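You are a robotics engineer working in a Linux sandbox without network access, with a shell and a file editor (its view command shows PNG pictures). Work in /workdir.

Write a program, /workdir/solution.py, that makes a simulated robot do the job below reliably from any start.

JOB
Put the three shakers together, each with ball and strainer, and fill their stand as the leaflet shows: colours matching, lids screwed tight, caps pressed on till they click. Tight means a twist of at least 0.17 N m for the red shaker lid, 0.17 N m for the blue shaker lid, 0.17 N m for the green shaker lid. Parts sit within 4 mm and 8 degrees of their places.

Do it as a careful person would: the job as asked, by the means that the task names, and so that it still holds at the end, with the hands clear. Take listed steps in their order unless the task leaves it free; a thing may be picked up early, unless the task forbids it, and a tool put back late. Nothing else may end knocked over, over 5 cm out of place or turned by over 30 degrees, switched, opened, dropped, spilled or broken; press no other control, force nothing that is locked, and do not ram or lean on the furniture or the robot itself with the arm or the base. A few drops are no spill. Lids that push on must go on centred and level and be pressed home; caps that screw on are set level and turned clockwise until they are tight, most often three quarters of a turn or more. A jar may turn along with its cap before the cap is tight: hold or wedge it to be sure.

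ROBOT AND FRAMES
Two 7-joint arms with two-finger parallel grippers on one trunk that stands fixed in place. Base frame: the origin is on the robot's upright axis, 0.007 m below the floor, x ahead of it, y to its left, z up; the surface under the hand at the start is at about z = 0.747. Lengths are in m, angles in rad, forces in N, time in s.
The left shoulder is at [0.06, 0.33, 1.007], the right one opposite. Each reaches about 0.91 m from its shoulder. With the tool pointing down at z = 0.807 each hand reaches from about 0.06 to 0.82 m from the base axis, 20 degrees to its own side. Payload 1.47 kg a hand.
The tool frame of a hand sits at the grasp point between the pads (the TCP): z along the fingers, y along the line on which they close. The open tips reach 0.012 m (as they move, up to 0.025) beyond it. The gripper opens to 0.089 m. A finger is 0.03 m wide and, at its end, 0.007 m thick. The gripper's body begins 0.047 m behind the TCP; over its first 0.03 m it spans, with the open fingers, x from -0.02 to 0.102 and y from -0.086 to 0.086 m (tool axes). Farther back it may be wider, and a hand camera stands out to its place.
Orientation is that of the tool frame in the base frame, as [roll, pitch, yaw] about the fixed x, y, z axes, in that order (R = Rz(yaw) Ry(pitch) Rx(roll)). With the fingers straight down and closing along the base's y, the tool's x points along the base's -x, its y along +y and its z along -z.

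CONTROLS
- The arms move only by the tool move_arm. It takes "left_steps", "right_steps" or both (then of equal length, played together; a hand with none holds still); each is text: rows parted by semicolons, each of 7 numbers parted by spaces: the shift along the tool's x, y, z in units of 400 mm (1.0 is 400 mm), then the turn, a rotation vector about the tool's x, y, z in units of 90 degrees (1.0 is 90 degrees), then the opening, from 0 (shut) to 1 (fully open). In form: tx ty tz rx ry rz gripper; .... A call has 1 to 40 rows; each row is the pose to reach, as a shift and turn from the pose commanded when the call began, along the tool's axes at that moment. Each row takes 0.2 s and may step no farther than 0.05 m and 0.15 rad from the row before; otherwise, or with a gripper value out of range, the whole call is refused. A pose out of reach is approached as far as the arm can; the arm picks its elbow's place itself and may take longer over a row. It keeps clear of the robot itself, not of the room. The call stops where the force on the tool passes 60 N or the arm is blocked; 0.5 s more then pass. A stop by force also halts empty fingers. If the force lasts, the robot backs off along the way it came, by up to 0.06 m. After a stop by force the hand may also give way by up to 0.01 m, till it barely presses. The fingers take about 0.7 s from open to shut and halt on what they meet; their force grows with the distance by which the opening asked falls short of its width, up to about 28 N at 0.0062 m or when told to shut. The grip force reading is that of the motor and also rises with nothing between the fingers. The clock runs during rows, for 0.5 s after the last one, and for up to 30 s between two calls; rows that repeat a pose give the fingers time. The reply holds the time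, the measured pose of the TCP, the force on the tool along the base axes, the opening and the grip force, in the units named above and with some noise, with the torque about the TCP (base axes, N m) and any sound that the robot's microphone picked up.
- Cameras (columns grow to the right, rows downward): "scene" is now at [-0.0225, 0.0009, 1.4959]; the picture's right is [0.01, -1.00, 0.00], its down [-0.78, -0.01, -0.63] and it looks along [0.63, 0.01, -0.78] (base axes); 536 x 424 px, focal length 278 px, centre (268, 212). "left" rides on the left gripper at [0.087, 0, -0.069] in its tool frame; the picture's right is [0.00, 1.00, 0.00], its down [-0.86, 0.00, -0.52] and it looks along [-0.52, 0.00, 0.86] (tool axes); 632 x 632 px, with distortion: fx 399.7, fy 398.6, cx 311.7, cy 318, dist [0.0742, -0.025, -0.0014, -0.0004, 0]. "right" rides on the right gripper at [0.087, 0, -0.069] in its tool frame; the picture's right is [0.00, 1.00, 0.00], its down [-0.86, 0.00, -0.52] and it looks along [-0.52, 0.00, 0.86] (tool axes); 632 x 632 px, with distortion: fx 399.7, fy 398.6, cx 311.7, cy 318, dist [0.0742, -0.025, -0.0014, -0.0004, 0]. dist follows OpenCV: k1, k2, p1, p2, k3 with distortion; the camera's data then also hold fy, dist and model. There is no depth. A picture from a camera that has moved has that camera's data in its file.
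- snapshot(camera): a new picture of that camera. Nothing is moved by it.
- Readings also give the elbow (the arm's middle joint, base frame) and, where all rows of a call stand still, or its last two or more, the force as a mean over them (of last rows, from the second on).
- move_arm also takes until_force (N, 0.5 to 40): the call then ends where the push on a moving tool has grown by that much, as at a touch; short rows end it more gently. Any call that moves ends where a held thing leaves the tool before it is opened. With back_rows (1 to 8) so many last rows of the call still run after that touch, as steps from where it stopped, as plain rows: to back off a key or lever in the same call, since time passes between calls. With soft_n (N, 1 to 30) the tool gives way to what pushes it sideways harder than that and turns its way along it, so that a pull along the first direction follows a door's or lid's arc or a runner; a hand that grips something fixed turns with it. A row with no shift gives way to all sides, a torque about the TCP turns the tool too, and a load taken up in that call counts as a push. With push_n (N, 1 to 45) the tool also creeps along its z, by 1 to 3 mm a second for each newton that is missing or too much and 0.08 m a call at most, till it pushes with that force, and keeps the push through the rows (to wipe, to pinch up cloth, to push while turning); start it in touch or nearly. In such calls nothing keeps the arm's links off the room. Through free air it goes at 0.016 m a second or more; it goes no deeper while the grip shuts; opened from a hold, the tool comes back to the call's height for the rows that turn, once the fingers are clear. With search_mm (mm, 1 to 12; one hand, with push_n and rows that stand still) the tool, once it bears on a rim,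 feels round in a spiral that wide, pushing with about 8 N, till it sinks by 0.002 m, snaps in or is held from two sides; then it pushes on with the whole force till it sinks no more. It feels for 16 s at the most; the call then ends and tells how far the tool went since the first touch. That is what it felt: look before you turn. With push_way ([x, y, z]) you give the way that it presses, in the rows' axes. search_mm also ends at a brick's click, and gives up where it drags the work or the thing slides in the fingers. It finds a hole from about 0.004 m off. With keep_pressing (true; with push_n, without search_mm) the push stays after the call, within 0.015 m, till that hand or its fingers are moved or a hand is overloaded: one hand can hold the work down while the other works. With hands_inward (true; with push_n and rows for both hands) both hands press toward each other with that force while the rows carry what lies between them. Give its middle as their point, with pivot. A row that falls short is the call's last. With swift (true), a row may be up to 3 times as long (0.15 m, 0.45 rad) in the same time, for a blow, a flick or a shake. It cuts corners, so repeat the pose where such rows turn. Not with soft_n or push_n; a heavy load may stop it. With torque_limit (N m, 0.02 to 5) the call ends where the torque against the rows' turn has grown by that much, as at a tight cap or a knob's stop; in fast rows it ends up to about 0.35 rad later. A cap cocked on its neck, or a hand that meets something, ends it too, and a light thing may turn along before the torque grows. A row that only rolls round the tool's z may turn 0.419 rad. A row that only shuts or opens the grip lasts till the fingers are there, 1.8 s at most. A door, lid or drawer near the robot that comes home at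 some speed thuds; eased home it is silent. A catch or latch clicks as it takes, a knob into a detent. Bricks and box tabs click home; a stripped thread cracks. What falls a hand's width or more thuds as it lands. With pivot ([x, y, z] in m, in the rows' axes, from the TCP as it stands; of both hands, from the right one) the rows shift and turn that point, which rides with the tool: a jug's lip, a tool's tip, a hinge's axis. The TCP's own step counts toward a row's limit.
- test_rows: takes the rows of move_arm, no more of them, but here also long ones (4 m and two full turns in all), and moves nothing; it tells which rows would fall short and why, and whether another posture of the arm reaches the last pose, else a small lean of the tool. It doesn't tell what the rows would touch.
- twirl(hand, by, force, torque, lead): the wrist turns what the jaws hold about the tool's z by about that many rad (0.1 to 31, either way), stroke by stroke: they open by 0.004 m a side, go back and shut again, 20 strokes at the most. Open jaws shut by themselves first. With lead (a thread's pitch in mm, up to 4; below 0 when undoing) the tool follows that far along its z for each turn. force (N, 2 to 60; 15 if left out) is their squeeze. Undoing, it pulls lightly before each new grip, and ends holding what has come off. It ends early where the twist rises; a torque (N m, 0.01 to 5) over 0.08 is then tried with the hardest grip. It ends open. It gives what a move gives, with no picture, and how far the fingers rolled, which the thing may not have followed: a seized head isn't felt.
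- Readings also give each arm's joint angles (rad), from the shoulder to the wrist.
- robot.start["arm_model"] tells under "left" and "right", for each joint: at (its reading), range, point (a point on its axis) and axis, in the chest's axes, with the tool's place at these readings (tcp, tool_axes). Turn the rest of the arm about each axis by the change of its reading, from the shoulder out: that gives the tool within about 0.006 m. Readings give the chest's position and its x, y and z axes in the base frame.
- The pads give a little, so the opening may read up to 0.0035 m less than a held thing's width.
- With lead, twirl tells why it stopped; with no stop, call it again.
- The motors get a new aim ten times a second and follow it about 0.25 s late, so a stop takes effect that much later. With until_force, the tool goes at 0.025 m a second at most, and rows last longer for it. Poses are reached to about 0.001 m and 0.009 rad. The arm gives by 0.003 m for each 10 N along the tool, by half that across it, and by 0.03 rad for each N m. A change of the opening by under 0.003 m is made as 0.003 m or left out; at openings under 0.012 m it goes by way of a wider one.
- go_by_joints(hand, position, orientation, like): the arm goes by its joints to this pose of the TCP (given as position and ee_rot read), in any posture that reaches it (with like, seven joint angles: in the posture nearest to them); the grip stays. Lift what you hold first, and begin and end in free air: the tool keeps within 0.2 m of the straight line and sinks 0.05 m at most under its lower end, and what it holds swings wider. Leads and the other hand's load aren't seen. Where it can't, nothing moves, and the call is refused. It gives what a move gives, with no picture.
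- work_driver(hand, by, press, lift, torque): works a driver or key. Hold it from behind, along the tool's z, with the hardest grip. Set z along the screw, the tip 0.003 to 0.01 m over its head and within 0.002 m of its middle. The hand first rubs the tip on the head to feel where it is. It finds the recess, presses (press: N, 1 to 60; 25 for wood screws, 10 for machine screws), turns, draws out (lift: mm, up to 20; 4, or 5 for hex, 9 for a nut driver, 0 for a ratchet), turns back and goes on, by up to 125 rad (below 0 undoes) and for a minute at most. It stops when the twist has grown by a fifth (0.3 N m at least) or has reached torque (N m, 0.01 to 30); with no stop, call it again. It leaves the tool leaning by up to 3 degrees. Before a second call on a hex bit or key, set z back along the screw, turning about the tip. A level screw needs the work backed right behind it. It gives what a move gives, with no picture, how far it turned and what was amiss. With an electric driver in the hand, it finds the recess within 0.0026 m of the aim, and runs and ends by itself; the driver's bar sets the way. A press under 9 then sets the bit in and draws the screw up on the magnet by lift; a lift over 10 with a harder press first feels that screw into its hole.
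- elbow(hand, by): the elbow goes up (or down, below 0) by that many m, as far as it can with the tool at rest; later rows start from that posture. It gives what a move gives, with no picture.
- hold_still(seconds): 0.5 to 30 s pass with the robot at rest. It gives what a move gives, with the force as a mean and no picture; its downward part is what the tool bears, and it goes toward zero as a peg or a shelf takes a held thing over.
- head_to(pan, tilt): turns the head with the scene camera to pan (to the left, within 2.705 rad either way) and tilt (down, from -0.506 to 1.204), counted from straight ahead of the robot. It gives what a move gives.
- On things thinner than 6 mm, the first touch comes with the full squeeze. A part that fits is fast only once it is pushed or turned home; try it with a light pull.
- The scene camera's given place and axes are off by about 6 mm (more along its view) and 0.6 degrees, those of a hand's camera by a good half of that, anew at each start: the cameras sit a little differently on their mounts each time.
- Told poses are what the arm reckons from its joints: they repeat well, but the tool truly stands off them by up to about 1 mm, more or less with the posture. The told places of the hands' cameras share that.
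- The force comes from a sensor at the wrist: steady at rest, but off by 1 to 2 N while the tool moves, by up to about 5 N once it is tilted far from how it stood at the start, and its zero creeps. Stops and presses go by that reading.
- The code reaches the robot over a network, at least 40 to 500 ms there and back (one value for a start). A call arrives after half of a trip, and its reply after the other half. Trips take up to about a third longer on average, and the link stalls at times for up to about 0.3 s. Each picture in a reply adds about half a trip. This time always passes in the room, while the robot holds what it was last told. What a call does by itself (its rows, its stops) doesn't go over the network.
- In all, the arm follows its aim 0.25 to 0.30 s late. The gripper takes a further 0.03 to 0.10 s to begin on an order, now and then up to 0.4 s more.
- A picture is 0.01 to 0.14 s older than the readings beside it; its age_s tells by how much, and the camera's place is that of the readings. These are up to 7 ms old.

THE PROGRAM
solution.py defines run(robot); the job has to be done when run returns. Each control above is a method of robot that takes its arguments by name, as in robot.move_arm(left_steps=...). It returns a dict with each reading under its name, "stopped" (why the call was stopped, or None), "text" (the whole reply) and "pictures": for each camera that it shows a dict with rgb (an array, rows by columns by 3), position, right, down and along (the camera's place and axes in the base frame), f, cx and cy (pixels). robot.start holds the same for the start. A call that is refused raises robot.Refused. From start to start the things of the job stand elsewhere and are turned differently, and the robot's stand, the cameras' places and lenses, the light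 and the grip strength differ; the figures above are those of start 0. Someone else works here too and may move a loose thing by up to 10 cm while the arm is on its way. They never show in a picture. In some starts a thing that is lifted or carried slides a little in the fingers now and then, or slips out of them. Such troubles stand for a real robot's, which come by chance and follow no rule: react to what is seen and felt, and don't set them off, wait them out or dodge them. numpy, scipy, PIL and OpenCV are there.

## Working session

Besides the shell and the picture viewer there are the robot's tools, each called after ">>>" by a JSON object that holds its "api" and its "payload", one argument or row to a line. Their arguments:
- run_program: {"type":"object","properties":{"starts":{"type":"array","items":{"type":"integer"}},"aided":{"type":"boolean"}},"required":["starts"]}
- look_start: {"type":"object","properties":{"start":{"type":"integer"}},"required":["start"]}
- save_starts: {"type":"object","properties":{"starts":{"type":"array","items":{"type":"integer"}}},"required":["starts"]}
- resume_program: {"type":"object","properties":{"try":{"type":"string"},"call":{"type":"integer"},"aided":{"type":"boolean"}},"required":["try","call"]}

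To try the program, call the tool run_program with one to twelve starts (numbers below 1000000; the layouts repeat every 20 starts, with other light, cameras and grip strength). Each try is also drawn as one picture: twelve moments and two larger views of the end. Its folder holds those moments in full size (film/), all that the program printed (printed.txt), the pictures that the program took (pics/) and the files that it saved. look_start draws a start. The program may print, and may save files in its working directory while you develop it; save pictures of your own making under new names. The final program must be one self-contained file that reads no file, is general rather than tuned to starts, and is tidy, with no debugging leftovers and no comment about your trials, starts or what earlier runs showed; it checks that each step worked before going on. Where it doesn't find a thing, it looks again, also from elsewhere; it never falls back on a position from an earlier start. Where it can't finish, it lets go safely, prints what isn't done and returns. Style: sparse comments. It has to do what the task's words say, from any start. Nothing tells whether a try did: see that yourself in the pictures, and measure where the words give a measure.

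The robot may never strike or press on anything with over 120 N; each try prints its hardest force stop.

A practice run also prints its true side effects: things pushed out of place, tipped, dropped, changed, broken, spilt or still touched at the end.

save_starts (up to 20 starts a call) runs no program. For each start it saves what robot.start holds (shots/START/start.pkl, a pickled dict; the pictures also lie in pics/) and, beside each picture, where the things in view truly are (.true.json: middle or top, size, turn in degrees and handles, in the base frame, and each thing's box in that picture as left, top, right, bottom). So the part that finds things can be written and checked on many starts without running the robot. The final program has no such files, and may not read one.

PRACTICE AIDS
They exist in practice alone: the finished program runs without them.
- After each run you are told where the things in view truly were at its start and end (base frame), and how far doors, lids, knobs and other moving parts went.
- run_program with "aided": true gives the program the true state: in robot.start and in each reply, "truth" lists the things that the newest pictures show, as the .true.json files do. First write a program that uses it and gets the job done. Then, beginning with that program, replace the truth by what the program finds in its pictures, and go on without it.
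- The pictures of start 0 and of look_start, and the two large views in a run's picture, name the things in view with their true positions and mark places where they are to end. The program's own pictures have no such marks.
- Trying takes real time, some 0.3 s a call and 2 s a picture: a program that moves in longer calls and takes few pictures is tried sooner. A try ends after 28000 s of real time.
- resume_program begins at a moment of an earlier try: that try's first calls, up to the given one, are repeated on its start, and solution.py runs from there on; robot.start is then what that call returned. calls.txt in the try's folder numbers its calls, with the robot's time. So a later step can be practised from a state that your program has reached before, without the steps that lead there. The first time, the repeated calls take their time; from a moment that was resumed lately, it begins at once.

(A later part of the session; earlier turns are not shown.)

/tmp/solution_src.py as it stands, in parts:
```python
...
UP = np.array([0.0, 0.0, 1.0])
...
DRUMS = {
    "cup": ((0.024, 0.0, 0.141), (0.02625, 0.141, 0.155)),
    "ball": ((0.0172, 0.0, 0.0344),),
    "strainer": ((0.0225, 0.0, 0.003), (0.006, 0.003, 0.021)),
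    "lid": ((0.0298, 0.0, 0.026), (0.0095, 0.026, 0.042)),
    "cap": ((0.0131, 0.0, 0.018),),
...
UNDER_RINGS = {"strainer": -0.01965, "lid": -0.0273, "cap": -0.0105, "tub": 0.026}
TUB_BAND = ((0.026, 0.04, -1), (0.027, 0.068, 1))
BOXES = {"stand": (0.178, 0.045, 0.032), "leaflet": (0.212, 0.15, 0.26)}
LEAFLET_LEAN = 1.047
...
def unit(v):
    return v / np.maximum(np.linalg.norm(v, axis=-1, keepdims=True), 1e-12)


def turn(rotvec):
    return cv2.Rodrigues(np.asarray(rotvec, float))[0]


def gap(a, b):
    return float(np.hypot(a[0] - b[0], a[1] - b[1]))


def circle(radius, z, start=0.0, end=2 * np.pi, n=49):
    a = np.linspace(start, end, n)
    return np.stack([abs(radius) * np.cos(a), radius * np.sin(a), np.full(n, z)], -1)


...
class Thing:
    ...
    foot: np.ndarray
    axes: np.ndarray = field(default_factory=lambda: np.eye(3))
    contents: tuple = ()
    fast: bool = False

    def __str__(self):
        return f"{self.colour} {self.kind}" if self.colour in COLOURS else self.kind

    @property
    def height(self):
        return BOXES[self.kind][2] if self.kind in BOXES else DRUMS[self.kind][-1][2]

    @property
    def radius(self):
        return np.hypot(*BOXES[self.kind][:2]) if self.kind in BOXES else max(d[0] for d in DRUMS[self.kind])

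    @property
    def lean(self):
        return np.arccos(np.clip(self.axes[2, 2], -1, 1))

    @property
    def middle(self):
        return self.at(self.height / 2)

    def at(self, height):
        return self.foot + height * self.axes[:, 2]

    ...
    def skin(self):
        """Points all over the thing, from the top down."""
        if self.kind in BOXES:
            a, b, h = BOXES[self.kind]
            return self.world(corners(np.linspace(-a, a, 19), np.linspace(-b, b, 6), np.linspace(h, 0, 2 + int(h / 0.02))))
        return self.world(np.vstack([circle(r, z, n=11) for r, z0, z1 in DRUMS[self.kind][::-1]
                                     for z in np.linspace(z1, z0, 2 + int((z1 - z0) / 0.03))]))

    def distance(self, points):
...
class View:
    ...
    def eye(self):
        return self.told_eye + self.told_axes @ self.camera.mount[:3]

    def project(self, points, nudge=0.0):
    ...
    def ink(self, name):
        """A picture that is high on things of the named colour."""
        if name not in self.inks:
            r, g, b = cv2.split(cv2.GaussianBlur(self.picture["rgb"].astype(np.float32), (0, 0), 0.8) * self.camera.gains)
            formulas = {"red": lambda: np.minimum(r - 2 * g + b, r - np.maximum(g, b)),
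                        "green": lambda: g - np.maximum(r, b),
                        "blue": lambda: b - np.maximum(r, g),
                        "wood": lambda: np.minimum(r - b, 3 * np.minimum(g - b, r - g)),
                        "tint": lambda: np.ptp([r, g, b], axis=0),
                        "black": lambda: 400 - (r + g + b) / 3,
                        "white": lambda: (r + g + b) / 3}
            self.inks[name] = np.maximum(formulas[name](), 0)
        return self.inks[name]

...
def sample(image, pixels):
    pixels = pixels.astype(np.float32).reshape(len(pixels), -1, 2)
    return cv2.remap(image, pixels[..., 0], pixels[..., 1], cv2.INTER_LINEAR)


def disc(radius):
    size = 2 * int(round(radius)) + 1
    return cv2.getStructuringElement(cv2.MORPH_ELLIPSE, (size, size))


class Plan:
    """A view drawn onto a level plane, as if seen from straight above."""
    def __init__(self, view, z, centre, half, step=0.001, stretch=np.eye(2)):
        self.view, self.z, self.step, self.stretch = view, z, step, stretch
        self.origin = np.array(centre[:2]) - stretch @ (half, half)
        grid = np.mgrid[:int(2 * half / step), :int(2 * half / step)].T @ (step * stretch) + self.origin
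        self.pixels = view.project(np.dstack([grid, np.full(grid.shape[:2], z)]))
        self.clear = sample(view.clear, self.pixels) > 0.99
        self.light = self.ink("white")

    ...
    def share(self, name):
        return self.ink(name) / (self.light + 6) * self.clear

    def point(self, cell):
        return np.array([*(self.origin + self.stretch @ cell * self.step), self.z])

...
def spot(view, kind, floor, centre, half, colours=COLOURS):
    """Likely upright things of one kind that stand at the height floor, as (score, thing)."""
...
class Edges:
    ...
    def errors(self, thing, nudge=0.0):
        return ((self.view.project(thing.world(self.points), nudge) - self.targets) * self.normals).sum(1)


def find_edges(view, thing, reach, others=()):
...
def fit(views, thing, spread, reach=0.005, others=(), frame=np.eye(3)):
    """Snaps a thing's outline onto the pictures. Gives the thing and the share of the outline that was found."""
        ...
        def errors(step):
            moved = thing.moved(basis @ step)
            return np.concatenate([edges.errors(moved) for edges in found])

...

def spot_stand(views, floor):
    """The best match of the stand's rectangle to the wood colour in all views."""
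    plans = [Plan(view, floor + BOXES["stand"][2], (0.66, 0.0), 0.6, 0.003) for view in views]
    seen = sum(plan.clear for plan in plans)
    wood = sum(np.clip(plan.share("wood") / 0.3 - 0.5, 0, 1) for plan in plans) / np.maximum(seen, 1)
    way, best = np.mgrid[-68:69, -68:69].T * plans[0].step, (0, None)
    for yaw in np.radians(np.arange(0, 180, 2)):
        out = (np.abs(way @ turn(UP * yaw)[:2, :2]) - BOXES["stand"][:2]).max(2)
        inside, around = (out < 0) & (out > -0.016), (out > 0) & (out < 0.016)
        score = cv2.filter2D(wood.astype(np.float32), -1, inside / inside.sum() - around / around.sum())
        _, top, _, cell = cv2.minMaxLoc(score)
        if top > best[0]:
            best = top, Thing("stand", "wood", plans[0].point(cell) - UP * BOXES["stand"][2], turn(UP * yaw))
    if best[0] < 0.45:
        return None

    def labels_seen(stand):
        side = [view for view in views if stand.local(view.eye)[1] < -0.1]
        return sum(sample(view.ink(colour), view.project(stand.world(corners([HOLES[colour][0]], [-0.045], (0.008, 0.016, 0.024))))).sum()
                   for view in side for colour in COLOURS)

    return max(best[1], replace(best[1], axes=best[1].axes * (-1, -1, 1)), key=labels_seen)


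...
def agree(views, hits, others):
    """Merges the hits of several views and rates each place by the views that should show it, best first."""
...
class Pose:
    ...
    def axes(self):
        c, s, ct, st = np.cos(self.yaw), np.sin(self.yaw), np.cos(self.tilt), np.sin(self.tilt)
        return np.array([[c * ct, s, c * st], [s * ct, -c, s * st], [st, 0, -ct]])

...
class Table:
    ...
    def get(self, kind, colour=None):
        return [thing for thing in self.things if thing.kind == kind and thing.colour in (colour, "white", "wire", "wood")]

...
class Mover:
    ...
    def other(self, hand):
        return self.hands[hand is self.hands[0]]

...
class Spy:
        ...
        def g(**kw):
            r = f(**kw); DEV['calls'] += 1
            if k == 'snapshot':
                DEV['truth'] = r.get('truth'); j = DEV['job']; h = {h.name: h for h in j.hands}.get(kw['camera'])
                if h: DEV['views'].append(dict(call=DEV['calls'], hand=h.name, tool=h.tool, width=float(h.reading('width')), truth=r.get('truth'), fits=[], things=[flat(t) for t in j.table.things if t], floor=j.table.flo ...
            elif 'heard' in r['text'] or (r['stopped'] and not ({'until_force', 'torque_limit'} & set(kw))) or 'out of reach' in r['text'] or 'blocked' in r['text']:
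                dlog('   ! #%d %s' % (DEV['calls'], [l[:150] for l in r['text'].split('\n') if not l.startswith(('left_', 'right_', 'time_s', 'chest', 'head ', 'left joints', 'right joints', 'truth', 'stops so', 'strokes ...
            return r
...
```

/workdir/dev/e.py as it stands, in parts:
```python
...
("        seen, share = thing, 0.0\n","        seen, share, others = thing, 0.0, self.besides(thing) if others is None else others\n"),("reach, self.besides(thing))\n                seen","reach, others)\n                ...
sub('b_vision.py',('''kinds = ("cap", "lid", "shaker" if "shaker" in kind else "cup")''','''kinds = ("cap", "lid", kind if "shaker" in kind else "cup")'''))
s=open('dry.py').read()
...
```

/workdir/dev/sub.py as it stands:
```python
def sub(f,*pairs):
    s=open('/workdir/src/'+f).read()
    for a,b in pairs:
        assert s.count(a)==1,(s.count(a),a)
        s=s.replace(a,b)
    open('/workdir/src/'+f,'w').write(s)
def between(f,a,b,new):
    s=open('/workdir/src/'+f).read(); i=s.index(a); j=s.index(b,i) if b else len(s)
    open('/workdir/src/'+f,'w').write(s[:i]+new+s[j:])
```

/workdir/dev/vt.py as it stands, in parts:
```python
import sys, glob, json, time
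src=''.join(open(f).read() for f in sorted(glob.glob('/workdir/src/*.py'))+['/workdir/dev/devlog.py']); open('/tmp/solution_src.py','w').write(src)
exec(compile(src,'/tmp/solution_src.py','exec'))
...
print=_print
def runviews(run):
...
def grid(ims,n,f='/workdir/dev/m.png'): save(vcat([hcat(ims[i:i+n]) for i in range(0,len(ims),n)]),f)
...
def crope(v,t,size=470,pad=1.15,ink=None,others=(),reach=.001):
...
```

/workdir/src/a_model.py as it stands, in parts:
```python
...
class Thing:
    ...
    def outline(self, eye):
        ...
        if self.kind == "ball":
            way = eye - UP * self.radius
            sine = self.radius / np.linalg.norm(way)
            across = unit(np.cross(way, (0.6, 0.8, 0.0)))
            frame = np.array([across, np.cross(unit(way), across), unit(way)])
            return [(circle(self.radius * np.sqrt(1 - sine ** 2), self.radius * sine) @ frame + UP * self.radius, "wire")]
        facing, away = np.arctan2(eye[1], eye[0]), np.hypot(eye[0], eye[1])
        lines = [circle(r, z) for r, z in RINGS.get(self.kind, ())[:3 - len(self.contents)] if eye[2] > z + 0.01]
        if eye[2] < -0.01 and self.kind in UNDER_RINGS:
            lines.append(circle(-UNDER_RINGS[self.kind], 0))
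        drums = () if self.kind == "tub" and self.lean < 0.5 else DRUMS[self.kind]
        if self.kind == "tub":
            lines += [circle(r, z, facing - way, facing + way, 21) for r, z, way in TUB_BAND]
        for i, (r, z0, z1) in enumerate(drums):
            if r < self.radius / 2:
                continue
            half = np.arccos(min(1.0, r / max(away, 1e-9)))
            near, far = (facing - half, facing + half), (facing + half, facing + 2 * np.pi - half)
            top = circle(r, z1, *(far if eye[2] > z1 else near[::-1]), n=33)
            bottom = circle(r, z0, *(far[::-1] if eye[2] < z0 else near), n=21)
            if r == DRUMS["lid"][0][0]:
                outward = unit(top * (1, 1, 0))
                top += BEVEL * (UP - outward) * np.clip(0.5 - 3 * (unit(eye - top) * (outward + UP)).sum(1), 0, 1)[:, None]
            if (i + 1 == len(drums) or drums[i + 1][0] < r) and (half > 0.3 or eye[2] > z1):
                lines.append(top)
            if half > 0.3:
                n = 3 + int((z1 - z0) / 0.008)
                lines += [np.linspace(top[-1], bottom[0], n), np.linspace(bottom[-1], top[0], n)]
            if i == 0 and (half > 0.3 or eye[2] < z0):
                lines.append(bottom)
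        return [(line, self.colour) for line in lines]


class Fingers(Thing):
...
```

View /workdir/dev/m.png

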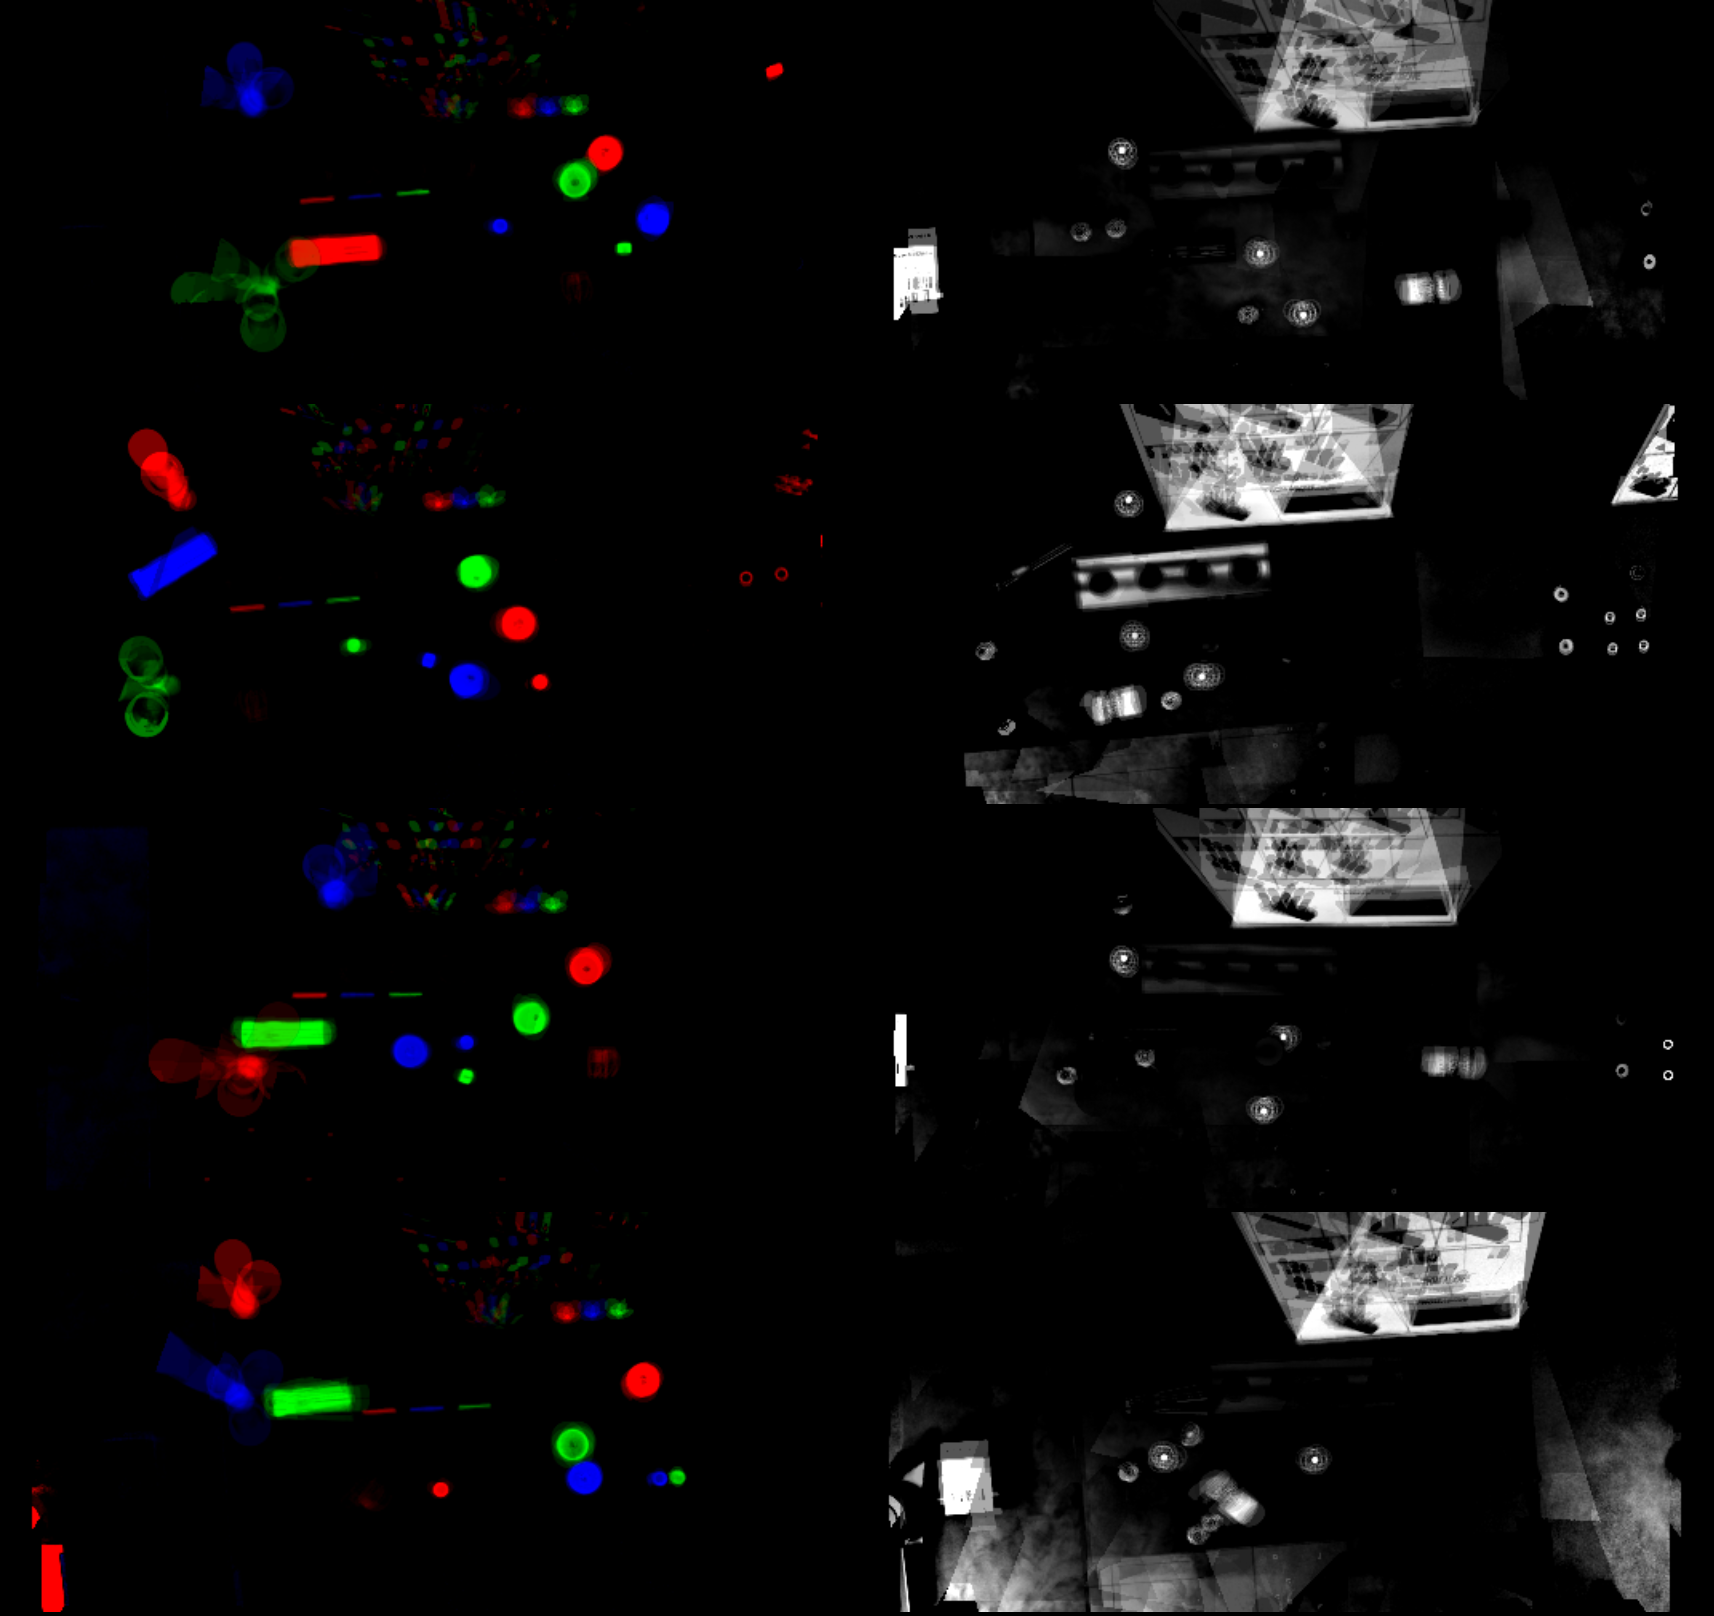

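```bash
cd /workdir/dev && cat > e1.py <<'E'
from sub import *
A,B,C,D,E=['/workdir/src/'+f+'.py' for f in ('a_model','b_vision','c_motion','d_table','e_job')]
sub(A,('''BOXES = {''','''# The leans at which a part comes to rest when it has fallen over.
RESTS = {"cup": (1.555,), "lid": (1.571, 2.49, 3.141), "cap": (1.571, 3.141), "tub": (1.556,), "loose shaker": (1.53,), "shaker": (1.53,)}
BOXES = {'''),
('''    def at(self, height):''','''    @property
    def bottom(self):
        drums = DRUMS.get(self.kind, ((0, 0, 0),))
        return self.foot[2] + min(z * self.axes[2, 2] - r * np.hypot(*self.axes[2, :2]) for r, *ends in drums for z in ends)

    def at(self, height):'''))
sub(B,('''                        "black":''','''                        "pale": lambda: np.min([r, g, b], axis=0) - np.median(g[self.clear > 0]),
                        "black":'''))
between(B,'def spot_stand(','    def labels_seen','''def match_from_above(views, shapes, z, band, others=()):
    """Each shape, shifted to where its silhouette at the height z best fits its colour in all views, best first."""
    plans = [Plan(view, z, (0.66, 0.0), 0.8, 0.003) for view in views]
    plan, ink, found = plans[0], shapes[0].colour.replace("white", "pale"), []
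    cover = sum(np.clip(p.share(ink) / 0.3 - 0.5, 0, 1) for p in plans) / np.maximum(sum(p.clear for p in plans), 1)
    free = np.min([other.distance(plan.points) > 0.008 for other in others] + [cover >= 0], axis=0)
    for shape in shapes:
        cells = (shape.skin() - shape.middle)[:, :2] / plan.step
        n = int(np.abs(cells).max()) + band + 2
        hull = cv2.convexHull(np.round(16 * (cells + n)).astype(np.int32))
        mask = cv2.fillConvexPoly(np.zeros((2 * n + 1,) * 2, np.uint8), hull, 1, shift=4)
        inside, around = mask - cv2.erode(mask, disc(band)), cv2.dilate(mask, disc(band)) - mask
        _, top, _, cell = cv2.minMaxLoc(cv2.filter2D(cover, -1, inside / inside.sum() - around / around.sum()) * free)
        found.append((top, replace(shape, foot=shape.foot + (plan.point(cell) - shape.middle) * (1, 1, 0))))
    return sorted(found, key=lambda hit: -hit[0])


def spot_fallen(views, thing, floor, others):
    """Likely poses of a thing that has fallen over."""
    found = []
    for lean in RESTS.get(thing.kind, ()):
        shape = Thing(thing.kind, thing.colour, np.zeros(3), turn((0, lean, 0)))
        yaws = np.radians(np.arange(0, 360, 15 if lean < 3 else 360))
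        shapes = [replace(shape, foot=UP * (floor - shape.bottom), axes=turn(UP * yaw) @ shape.axes) for yaw in yaws]
        hits = match_from_above(views, shapes, shapes[0].middle[2], 3, others)
        found += [shape for score, shape in hits if score > max(0.2, 0.8 * hits[0][0])]
    return found


def spot_stand(views, floor):
    shapes = [Thing("stand", "wood", UP * floor, turn(UP * yaw)) for yaw in np.radians(np.arange(0, 180, 2))]
    best = match_from_above(views, shapes, floor + BOXES["stand"][2], 5)[0]
    if best[0] < 0.45:
        return None

''')
sub(B,('''        self.pixels = view.project(np.dstack([grid, np.full(grid.shape[:2], z)]))
''','''        self.points = np.dstack([grid, np.full(grid.shape[:2], z)])
        self.pixels = view.project(self.points)
'''))
E
python3 e1.py; cat sub.py; cat > t23.py <<'E'
from vt import *
def evidence(views, thing, others, tol=.8):
    found = [find_edges(view, thing, 0.0005, others) for view in views]
    return sum(2 * (np.abs(e.errors(thing)) < tol).sum() - e.looked for e in found)
ims=[]
for s in map(int,sys.argv[1:]):
    R=runviews(f'026_start{s}'); V=[R[k] for k in sorted(R.meta)[-18:]]; fl=V[0].meta['floor']; th=V[0].things
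    cupf=min([t for t in R[sorted(R.meta)[18]].things if t.kind=='cup'],key=lambda t:gap(t.foot,(.6,.2))).colour
    lost=[t for k in ('cup','tub','lid','cap') for t in th if t.kind==k and (k!='cup' or t.colour==cupf)]; known=[t for t in th if t not in lost]
    for t in lost:
        t0=time.time()
        hits=[h for v in V for h in spot(v,'cup' if t.kind!='tub' else 'tub',fl,v.eye,.36,[t.colour]) if str(h[1])==str(t)]
        c=[x for r,x in agree(V,hits,known)[:1] if r>.3]; nu=len(c)
        c+=spot_fallen(V,t,fl,known); t1=time.time()
        res=[]
        for x in c:
            near=sorted([v for v in V if sample(v.clear,v.project(x.middle)[None]).min()>.99],key=lambda v:np.linalg.norm(v.eye-x.middle))[:6]
            y,q=fit(near,x,(.01,.01,.0005,0,0,.3),.006,known); res.append((evidence(near,y,known),q,y,near))
        res.sort(key=lambda r:-r[0])
        if not res: print(s,t,'none'); continue
        b=res[0]; alt=[r for r in res if r[2].axes[:,2]@b[2].axes[:,2]<.9 or gap(r[2].foot,b[2].foot)>.05][:2]
        d=lambda r:'e%d q%.2f l%.1f y%d'%(r[0],r[1],r[2].lean,np.degrees(np.arctan2(r[2].axes[1,2],r[2].axes[0,2])))
        print(s,t,b[2].middle.round(3),nu,len(c),'%.1f %.1fs'%(t1-t0,time.time()-t1),d(b),'|',*map(d,alt))
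        known.append(b[2]); ims.append(crope(b[3][0],b[2],230,1.3))
grid(ims,8)
E
OMP_NUM_THREADS=1 python3 t23.py 80 81 82 83
```

```text
def sub(f,*pairs):
    s=open('/workdir/src/'+f).read()
    for a,b in pairs:
        assert s.count(a)==1,(s.count(a),a)
        s=s.replace(a,b)
    open('/workdir/src/'+f,'w').write(s)
def between(f,a,b,new):
    s=open('/workdir/src/'+f).read(); i=s.index(a); j=s.index(b,i) if b else len(s)
    open('/workdir/src/'+f,'w').write(s[:i]+new+s[j:])Traceback (most recent call last):
  File "/workdir/dev/e1.py", line 3, in <module>
    sub(A,('''BOXES = {''','''# The leans at which a part comes to rest when it has fallen over.
    ~~~^^^^^^^^^^^^^^^^^^^^^^^^^^^^^^^^^^^^^^^^^^^^^^^^^^^^^^^^^^^^^^^^^^^^^^^^^^^^^^^^^^^^^^^^^
    RESTS = {"cup": (1.555,), "lid": (1.571, 2.49, 3.141), "cap": (1.571, 3.141), "tub": (1.556,), "loose shaker": (1.53,), "shaker": (1.53,)}
    ^^^^^^^^^^^^^^^^^^^^^^^^^^^^^^^^^^^^^^^^^^^^^^^^^^^^^^^^^^^^^^^^^^^^^^^^^^^^^^^^^^^^^^^^^^^^^^^^^^^^^^^^^^^^^^^^^^^^^^^^^^^^^^^^^^^^^^^^^^
    ...<5 lines>...
    
    
        def at(self, height):'''))
        ^^^^^^^^^^^^^^^^^^^^^^^^^^
  File "/workdir/dev/sub.py", line 2, in sub
    s=open('/workdir/src/'+f).read()
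      ~~~~^^^^^^^^^^^^^^^^^^^
FileNotFoundError: [Errno 2] No such file or directory: '/workdir/src//workdir/src/a_model.py'
Traceback (most recent call last):
  File "/workdir/dev/t23.py", line 14, in <module>
    c+=spot_fallen(V,t,fl,known); t1=time.time()
       ^^^^^^^^^^^
NameError: name 'spot_fallen' is not defined. Did you mean: 'spot_balls'?
```

View /workdir/dev/m.png

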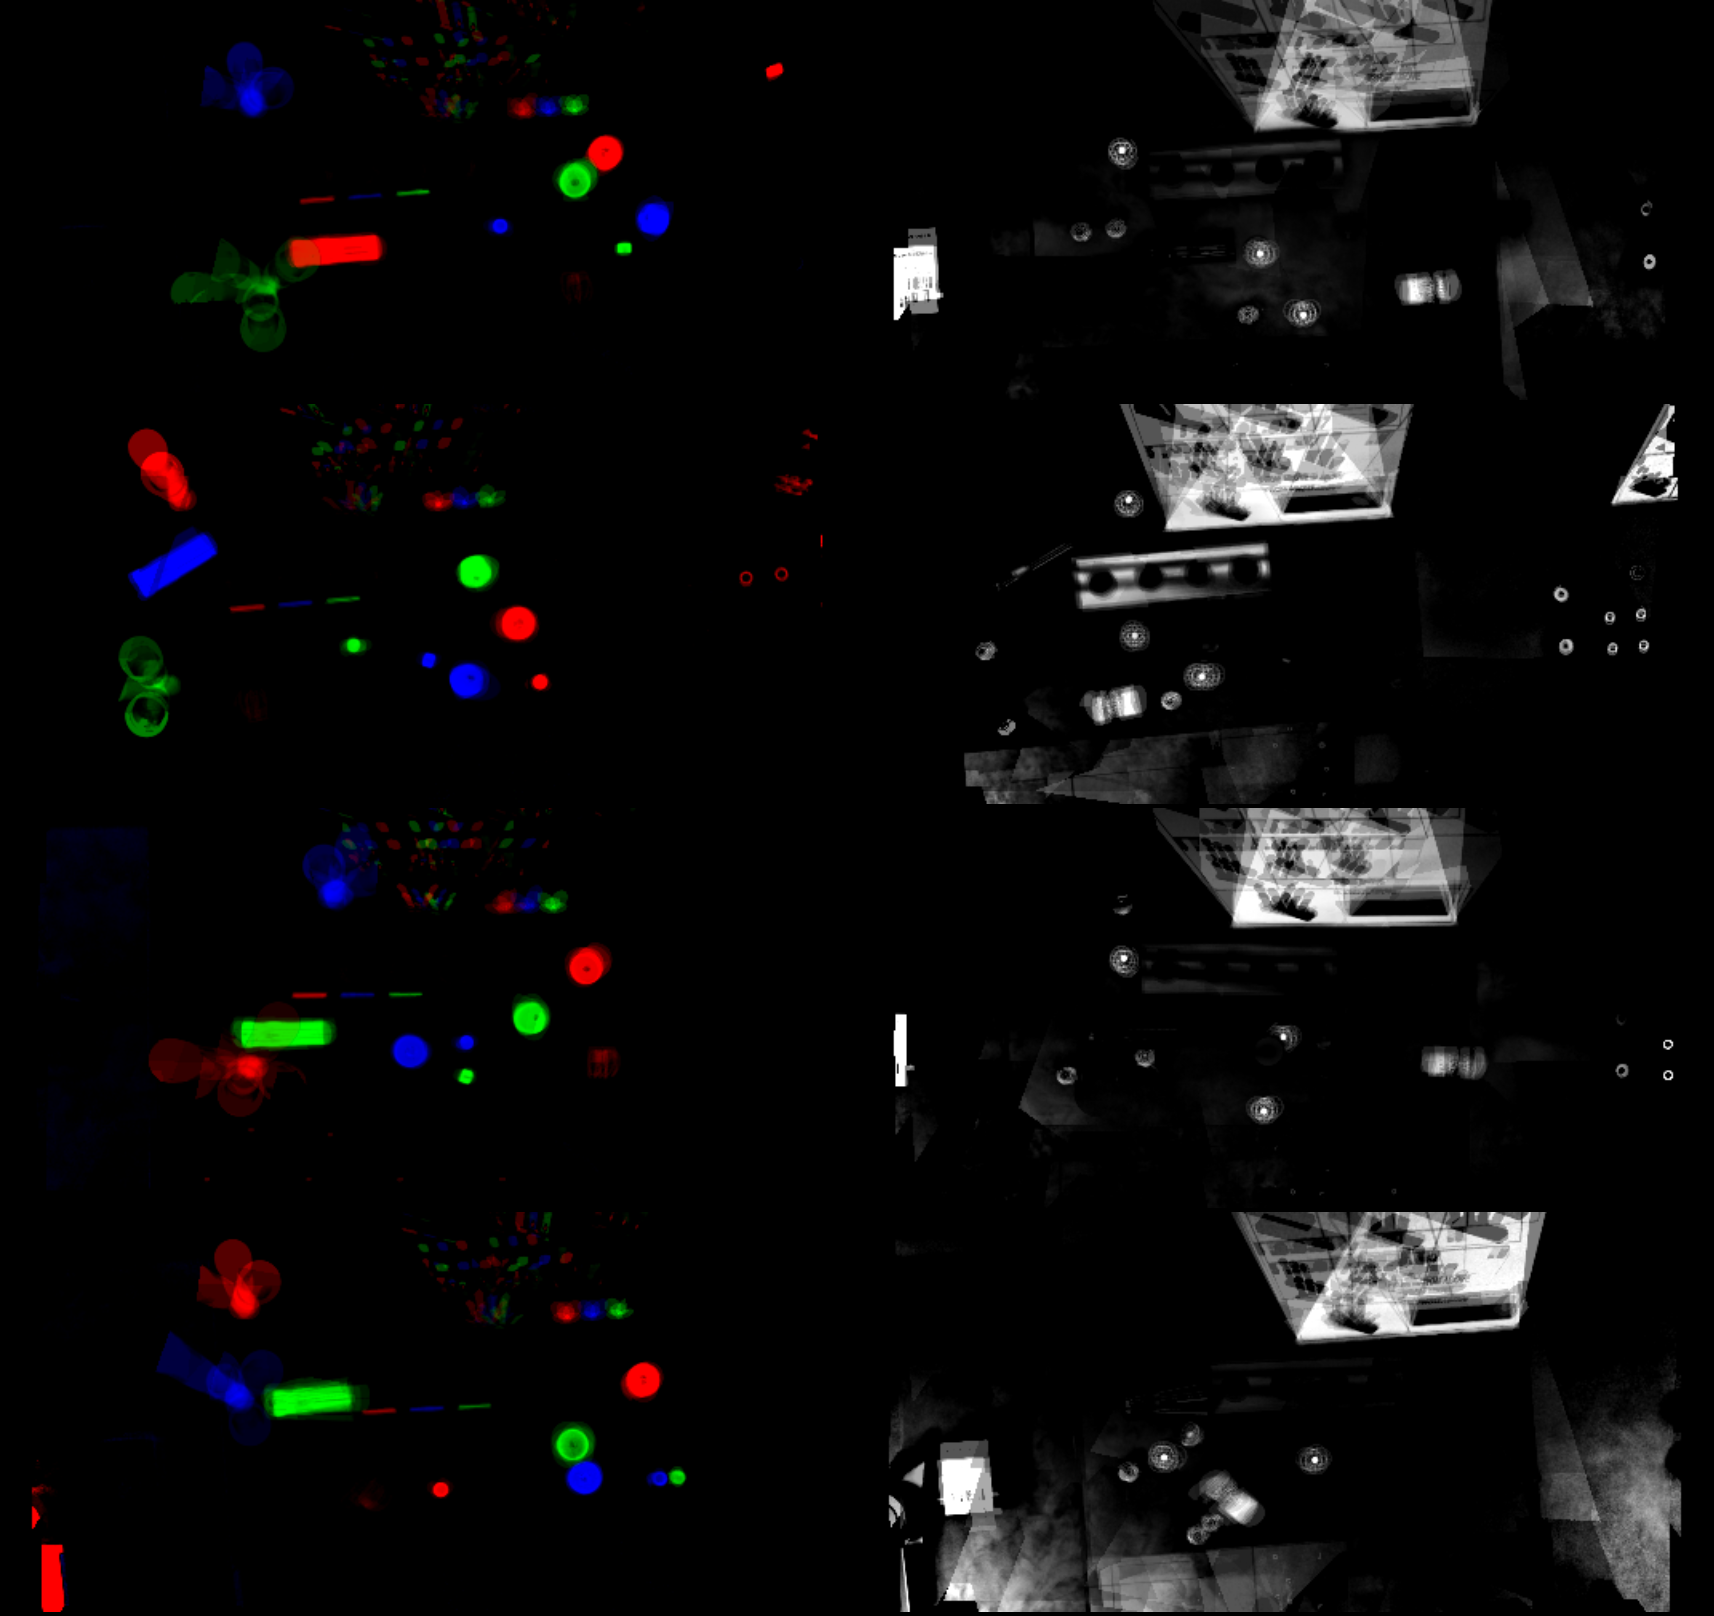

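```bash
cd /workdir/dev && echo "A,B,C,D,E=[f+'.py' for f in ('a_model','b_vision','c_motion','d_table','e_job')]" >> sub.py && sed -i '2d' e1.py && cp -r ../src /workdir/dev/src_bak1 && python3 e1.py && OMP_NUM_THREADS=1 python3 t23.py 80 81 82 83
```

```text
80 red cup [0.538 0.168 0.772] 0 2 2.6 0.2s e20 q0.68 l1.6 y94 | e-69 q0.60 l1.6 y-86
80 tub [0.501 0.695 0.774] 0 6 2.7 0.3s e-93 q0.31 l1.6 y1 | e-104 q0.31 l1.6 y-178 e-160 q0.20 l1.6 y87
80 red lid [ 0.721 -0.337  0.768] 1 50 3.8 3.9s e138 q0.81 l0.0 y-34 | e-283 q0.24 l2.5 y-165 e-307 q0.24 l2.5 y-167
80 blue lid [ 0.598 -0.422  0.769] 1 50 3.9 3.8s e12 q0.61 l2.5 y69 | e-284 q0.20 l3.1 y33 e-288 q0.23 l2.5 y-147
80 green lid [ 0.666 -0.281  0.768] 1 50 4.3 4.3s e12 q0.77 l3.1 y-4 | e-187 q0.36 l2.5 y-1 e-188 q0.39 l2.5 y-3
80 red cap [ 0.876 -0.657  0.761] 1 16 3.3 0.7s e93 q0.88 l1.6 y-163 | e-23 q0.58 l1.6 y17 e-23 q0.59 l1.6 y17
80 blue cap [ 0.584 -0.141  0.757] 1 26 3.4 2.2s e204 q0.90 l0.0 y-69 | e78 q0.72 l3.1 y0 e-168 q0.40 l1.6 y84
80 green cap [ 0.542 -0.373  0.761] 1 18 3.6 1.5s e47 q0.65 l1.6 y179 | e24 q0.70 l1.6 y1 e14 q0.70 l1.6 y1
81 blue cup [0.705 0.468 0.773] 0 2 2.4 0.1s e34 q0.62 l1.6 y121 | e-196 q0.45 l1.6 y-59
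81 tub [0.447 0.309 0.773] 0 3 2.7 0.4s e91 q0.65 l1.6 y100 | e-254 q0.46 l1.6 y-79
81 red lid [ 0.596 -0.174  0.768] 1 50 4.4 4.3s e275 q0.89 l0.0 y98 | e-285 q0.25 l2.5 y-87 e-286 q0.23 l2.5 y-79
81 blue lid [ 0.491 -0.083  0.769] 1 49 4.3 4.4s e92 q0.70 l2.5 y-74 | e-216 q0.31 l2.5 y56 e-236 q0.29 l2.5 y-162
81 green lid [ 0.686 -0.095  0.769] 1 50 4.6 4.3s e9 q0.61 l2.5 y-159 | e-208 q0.32 l2.5 y-73 e-214 q0.28 l2.5 y-68
81 red cap [ 0.486 -0.215  0.756] 1 26 3.4 2.2s e192 q0.90 l0.0 y-8 | e-102 q0.50 l3.1 y0 e-136 q0.43 l1.6 y58
81 blue cap [ 0.527 -0.007  0.76 ] 1 26 3.4 2.2s e26 q0.62 l1.6 y-106 | e-26 q0.63 l1.6 y73 e-28 q0.61 l1.6 y72
81 green cap [0.555 0.135 0.756] 1 26 3.5 2.3s e124 q0.88 l0.0 y127 | e-146 q0.43 l3.1 y0 e-232 q0.34 l1.6 y-179
82 green cup [0.584 0.264 0.773] 0 2 2.6 0.2s e62 q0.72 l1.6 y91 | e-308 q0.36 l1.6 y-90Traceback (most recent call last):
  File "/workdir/dev/t23.py", line 18, in <module>
    y,q=fit(near,x,(.01,.01,.0005,0,0,.3),.006,known); res.append((evidence(near,y,known),q,y,near))
        ~~~^^^^^^^^^^^^^^^^^^^^^^^^^^^^^^^^^^^^^^^^^^
  File "/tmp/solution_src.py", line 526, in fit
    step = robust_step(slopes(errors), errors(np.zeros(6)), drift, np.array(spread, float))
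                       ~~~~~~^^^^^^^^
  File "/tmp/solution_src.py", line 498, in slopes
    here = function(np.zeros(6))
  File "/tmp/solution_src.py", line 524, in errors
    return np.concatenate([edges.errors(moved) for edges in found])
           ~~~~~~~~~~~~~~^^^^^^^^^^^^^^^^^^^^^^^^^^^^^^^^^^^^^^^^^^
ValueError: need at least one array to concatenate
```

```bash
cd /workdir/dev && cat > t24.py <<'E'
from vt import *
ims=[]
for s,k,c,p in ((80,'cap','blue',(.584,-.141,.757)),(80,'cap','green',(.542,-.373,.761)),(81,'cap','blue',(.527,-.007,.76)),(81,'cap','red',(.486,-.215,.756)),(80,'lid','green',(.666,-.281,.768))):
    R=runviews(f'026_start{s}'); V=[R[k] for k in sorted(R.meta)[-18:]]; p=np.array(p); t=Thing(k,c,p); t.foot=p-UP*t.height/2
    near=sorted([v for v in V if sample(v.clear,v.project(p)[None]).min()>.99],key=lambda v:np.linalg.norm(v.eye-p))[:4]
    t.outline=lambda e:[(circle(.0001,0,n=3),c)]
    ims+=[crope(v,t,170,1.4,ink) for ink in (None,c) for v in near]
grid(ims,8)
E
OMP_NUM_THREADS=1 python3 t24.py
```

```text
(no output)
```

View /workdir/dev/m.png

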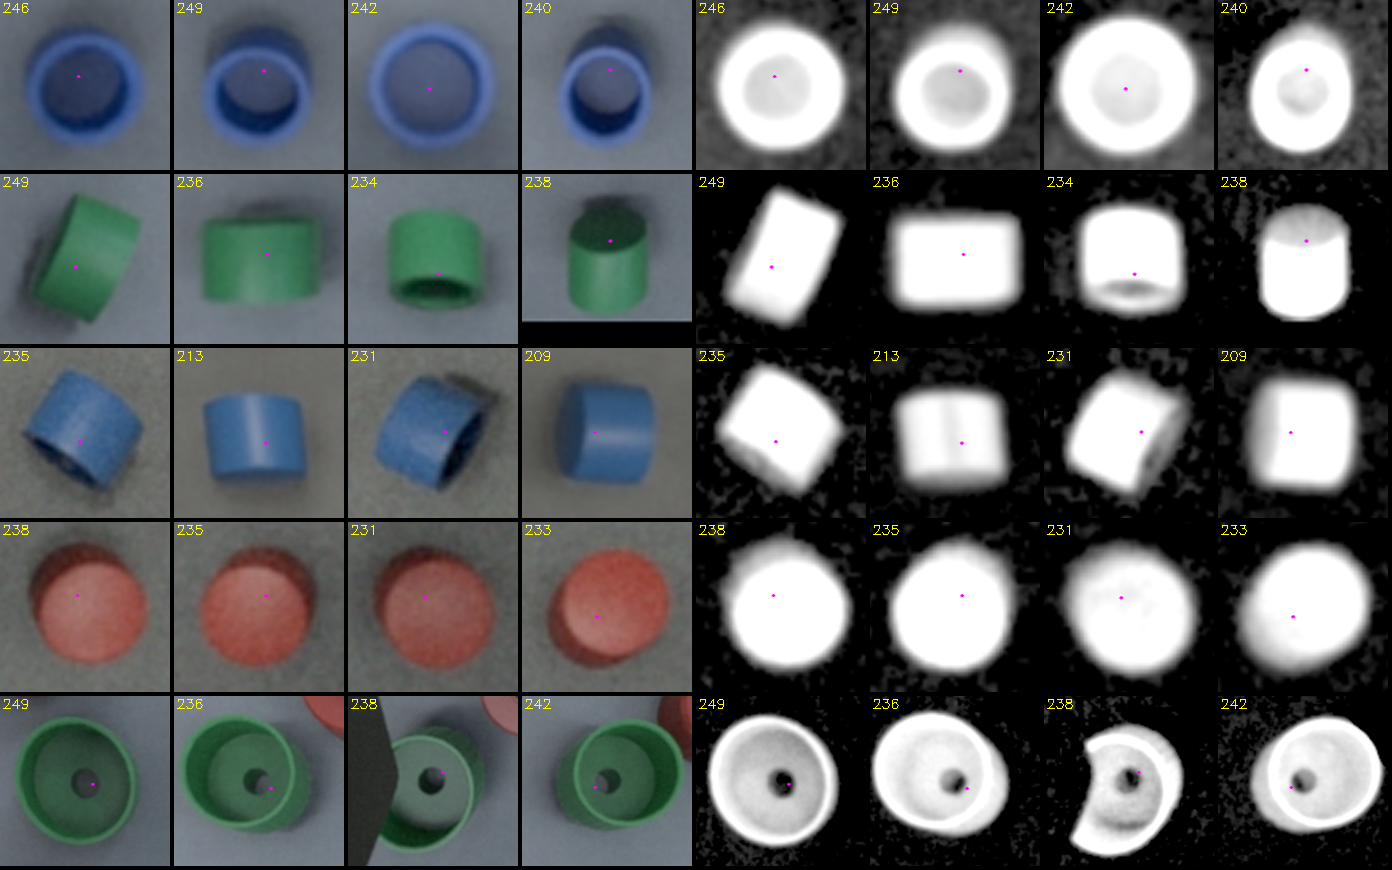

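```bash
cd /workdir/dev && cat > e2.py <<'E'
from sub import *
sub(A,('''        if eye[2] < -0.01 and self.kind in UNDER_RINGS:
            lines.append(circle(-UNDER_RINGS[self.kind], 0))
''','''        under = [(circle(-UNDER_RINGS[self.kind], 0), "white")] if unit(eye)[2] < -0.25 and self.kind in UNDER_RINGS else []
'''),('''        return [(line, self.colour) for line in lines]

''','''        return [(line, self.colour) for line in lines] + under

'''),('''bottom = circle(r, z0, *(far[::-1] if eye[2] < z0 else near), n=21)''','''bottom = circle(r, z0, *far[::-1], n=33) if eye[2] < z0 else circle(r, z0, *near, n=21)'''))
E
python3 e2.py; sed -i 's/near=sorted(\[v for v in V if sample(v.clear,v.project(x.middle)\[None\]).min()>.99\],key=lambda v:np.linalg.norm(v.eye-x.middle))\[:6\]/near=sorted(V,key=lambda v:np.linalg.norm(v.eye-x.middle)-sample(v.clear,v.project(x.middle)[None]).min())[:6]/' t23.py; OMP_NUM_THREADS=1 python3 t23.py 80 81 82 83
```

```text
80 red cup [0.538 0.168 0.772] 0 2 2.9 0.2s e35 q0.69 l1.6 y94 | e-55 q0.63 l1.6 y-86
80 tub [0.501 0.696 0.774] 0 6 2.9 0.4s e-79 q0.34 l1.6 y0 | e-89 q0.31 l1.6 y-178 e-176 q0.21 l1.6 y87
80 red lid [ 0.721 -0.337  0.768] 1 50 4.0 3.9s e138 q0.81 l0.0 y-34 | e-278 q0.30 l2.5 y-18 e-294 q0.20 l1.6 y-120
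80 blue lid [ 0.598 -0.422  0.769] 1 50 3.9 4.3s e275 q0.92 l2.5 y68 | e-250 q0.32 l3.1 y25 e-259 q0.33 l2.5 y-79
80 green lid [ 0.666 -0.281  0.768] 1 50 4.4 4.5s e344 q0.98 l3.1 y-4 | e-145 q0.45 l2.5 y-59 e-170 q0.41 l2.5 y-70
80 red cap [ 0.876 -0.657  0.761] 1 16 3.4 0.8s e93 q0.88 l1.6 y-163 | e53 q0.75 l1.6 y16 e51 q0.75 l1.6 y17
80 blue cap [ 0.584 -0.141  0.757] 1 26 3.2 2.1s e330 q0.91 l3.1 y0 | e204 q0.90 l0.0 y-69 e-152 q0.43 l1.6 y-94
80 green cap [ 0.542 -0.373  0.761] 1 18 3.4 1.6s e73 q0.81 l1.6 y1 | e29 q0.69 l1.6 y179 e23 q0.71 l1.6 y179
81 blue cup [0.705 0.468 0.772] 0 2 2.5 0.2s e39 q0.63 l1.6 y121 | e-171 q0.45 l1.6 y-59
81 tub [0.447 0.309 0.773] 0 3 2.8 0.4s e107 q0.66 l1.6 y100 | e-234 q0.47 l1.6 y-79
81 red lid [ 0.596 -0.174  0.768] 1 50 4.5 4.0s e275 q0.89 l0.0 y98 | e-249 q0.34 l2.5 y-89 e-252 q0.31 l2.5 y-94
81 blue lid [ 0.491 -0.083  0.769] 1 49 4.0 4.1s e352 q0.94 l2.5 y-75 | e-197 q0.38 l2.5 y70 e-207 q0.38 l2.5 y171
81 green lid [ 0.686 -0.095  0.769] 1 50 4.1 4.4s e182 q0.83 l2.5 y-157 | e-171 q0.44 l2.5 y-71 e-183 q0.37 l3.1 y-19
81 red cap [ 0.486 -0.215  0.756] 1 26 3.3 2.0s e192 q0.90 l0.0 y-8 | e-74 q0.52 l3.1 y0 e-93 q0.48 l1.6 y3
81 blue cap [ 0.527 -0.007  0.76 ] 1 26 3.4 2.1s e70 q0.71 l1.6 y73 | e60 q0.68 l1.6 y-105 e52 q0.69 l1.6 y-105
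81 green cap [0.555 0.135 0.756] 1 26 3.4 2.2s e124 q0.88 l0.0 y127 | e-132 q0.52 l3.1 y0 e-174 q0.35 l1.6 y-47
82 green cup [0.584 0.264 0.773] 0 2 2.6 0.2s e62 q0.70 l1.6 y91 | e-314 q0.37 l1.6 y-90
82 tub [0.577 0.733 0.776] 0 2 2.6 0.1s e-9 q0.45 l1.6 y179 | e-228 q0.10 l1.6 y-4
82 red lid [ 0.707 -0.302  0.77 ] 1 50 4.0 4.1s e318 q0.98 l3.1 y10 | e-192 q0.44 l2.5 y-4 e-195 q0.40 l2.5 y48
82 blue lid [0.936 0.135 0.77 ] 1 50 4.2 4.5s e-218 q0.00 l0.0 y0 | e-332 q0.26 l2.5 y50 e-336 q0.19 l1.6 y25
82 green lid [ 0.614 -0.202  0.771] 1 48 4.2 3.9s e374 q0.97 l2.5 y-73 | e-202 q0.43 l2.5 y-158 e-218 q0.40 l2.5 y-155
82 red cap none
82 blue cap [ 0.568 -0.077  0.758] 1 26 3.0 1.9s e232 q0.94 l0.0 y-171 | e-24 q0.58 l3.1 y0 e-156 q0.43 l1.6 y-179
82 green cap [ 0.504 -0.077  0.763] 1 26 3.2 1.9s e93 q0.84 l1.6 y73 | e9 q0.68 l1.6 y-106 e4 q0.68 l1.6 y-107
83 green cup [0.656 0.212 0.761] 0 4 2.2 0.4s e-283 q0.28 l1.6 y-81 | e-301 q0.34 l1.6 y93 e-407 q0.22 l1.6 y101
83 tub [0.468 0.589 0.761] 0 8 2.5 0.5s e-136 q0.31 l1.6 y93 | e-143 q0.33 l1.6 y-173 e-177 q0.27 l1.6 y-85
83 red lid [ 0.693 -0.409  0.756] 1 43 4.0 3.0s e254 q0.92 l0.0 y-69 | e-32 q0.28 l1.6 y94 e-36 q0.24 l1.6 y-84
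83 blue lid [ 0.509 -0.299  0.755] 1 50 3.8 3.8s e288 q0.91 l0.0 y-57 | e-291 q0.29 l2.5 y35 e-294 q0.16 l1.6 y-146
83 green lid [ 0.571 -0.277  0.756] 1 50 3.9 4.4s e414 q0.98 l3.1 y-6 | e-177 q0.44 l2.5 y19 e-178 q0.45 l2.5 y-19
83 red cap [ 0.486 -0.029  0.744] 1 26 3.1 1.9s e264 q0.86 l3.1 y0 | e180 q0.86 l0.0 y128 e-136 q0.46 l1.6 y88
83 blue cap [ 0.507 -0.441  0.744] 1 26 3.1 1.9s e354 q0.88 l3.1 y0 | e179 q0.89 l0.0 y172 e-86 q0.53 l1.6 y94
83 green cap [ 0.509 -0.476  0.743] 1 26 2.9 1.9s e159 q0.89 l0.0 y38 | e-56 q0.52 l1.6 y85 e-71 q0.57 l3.1 y0
```

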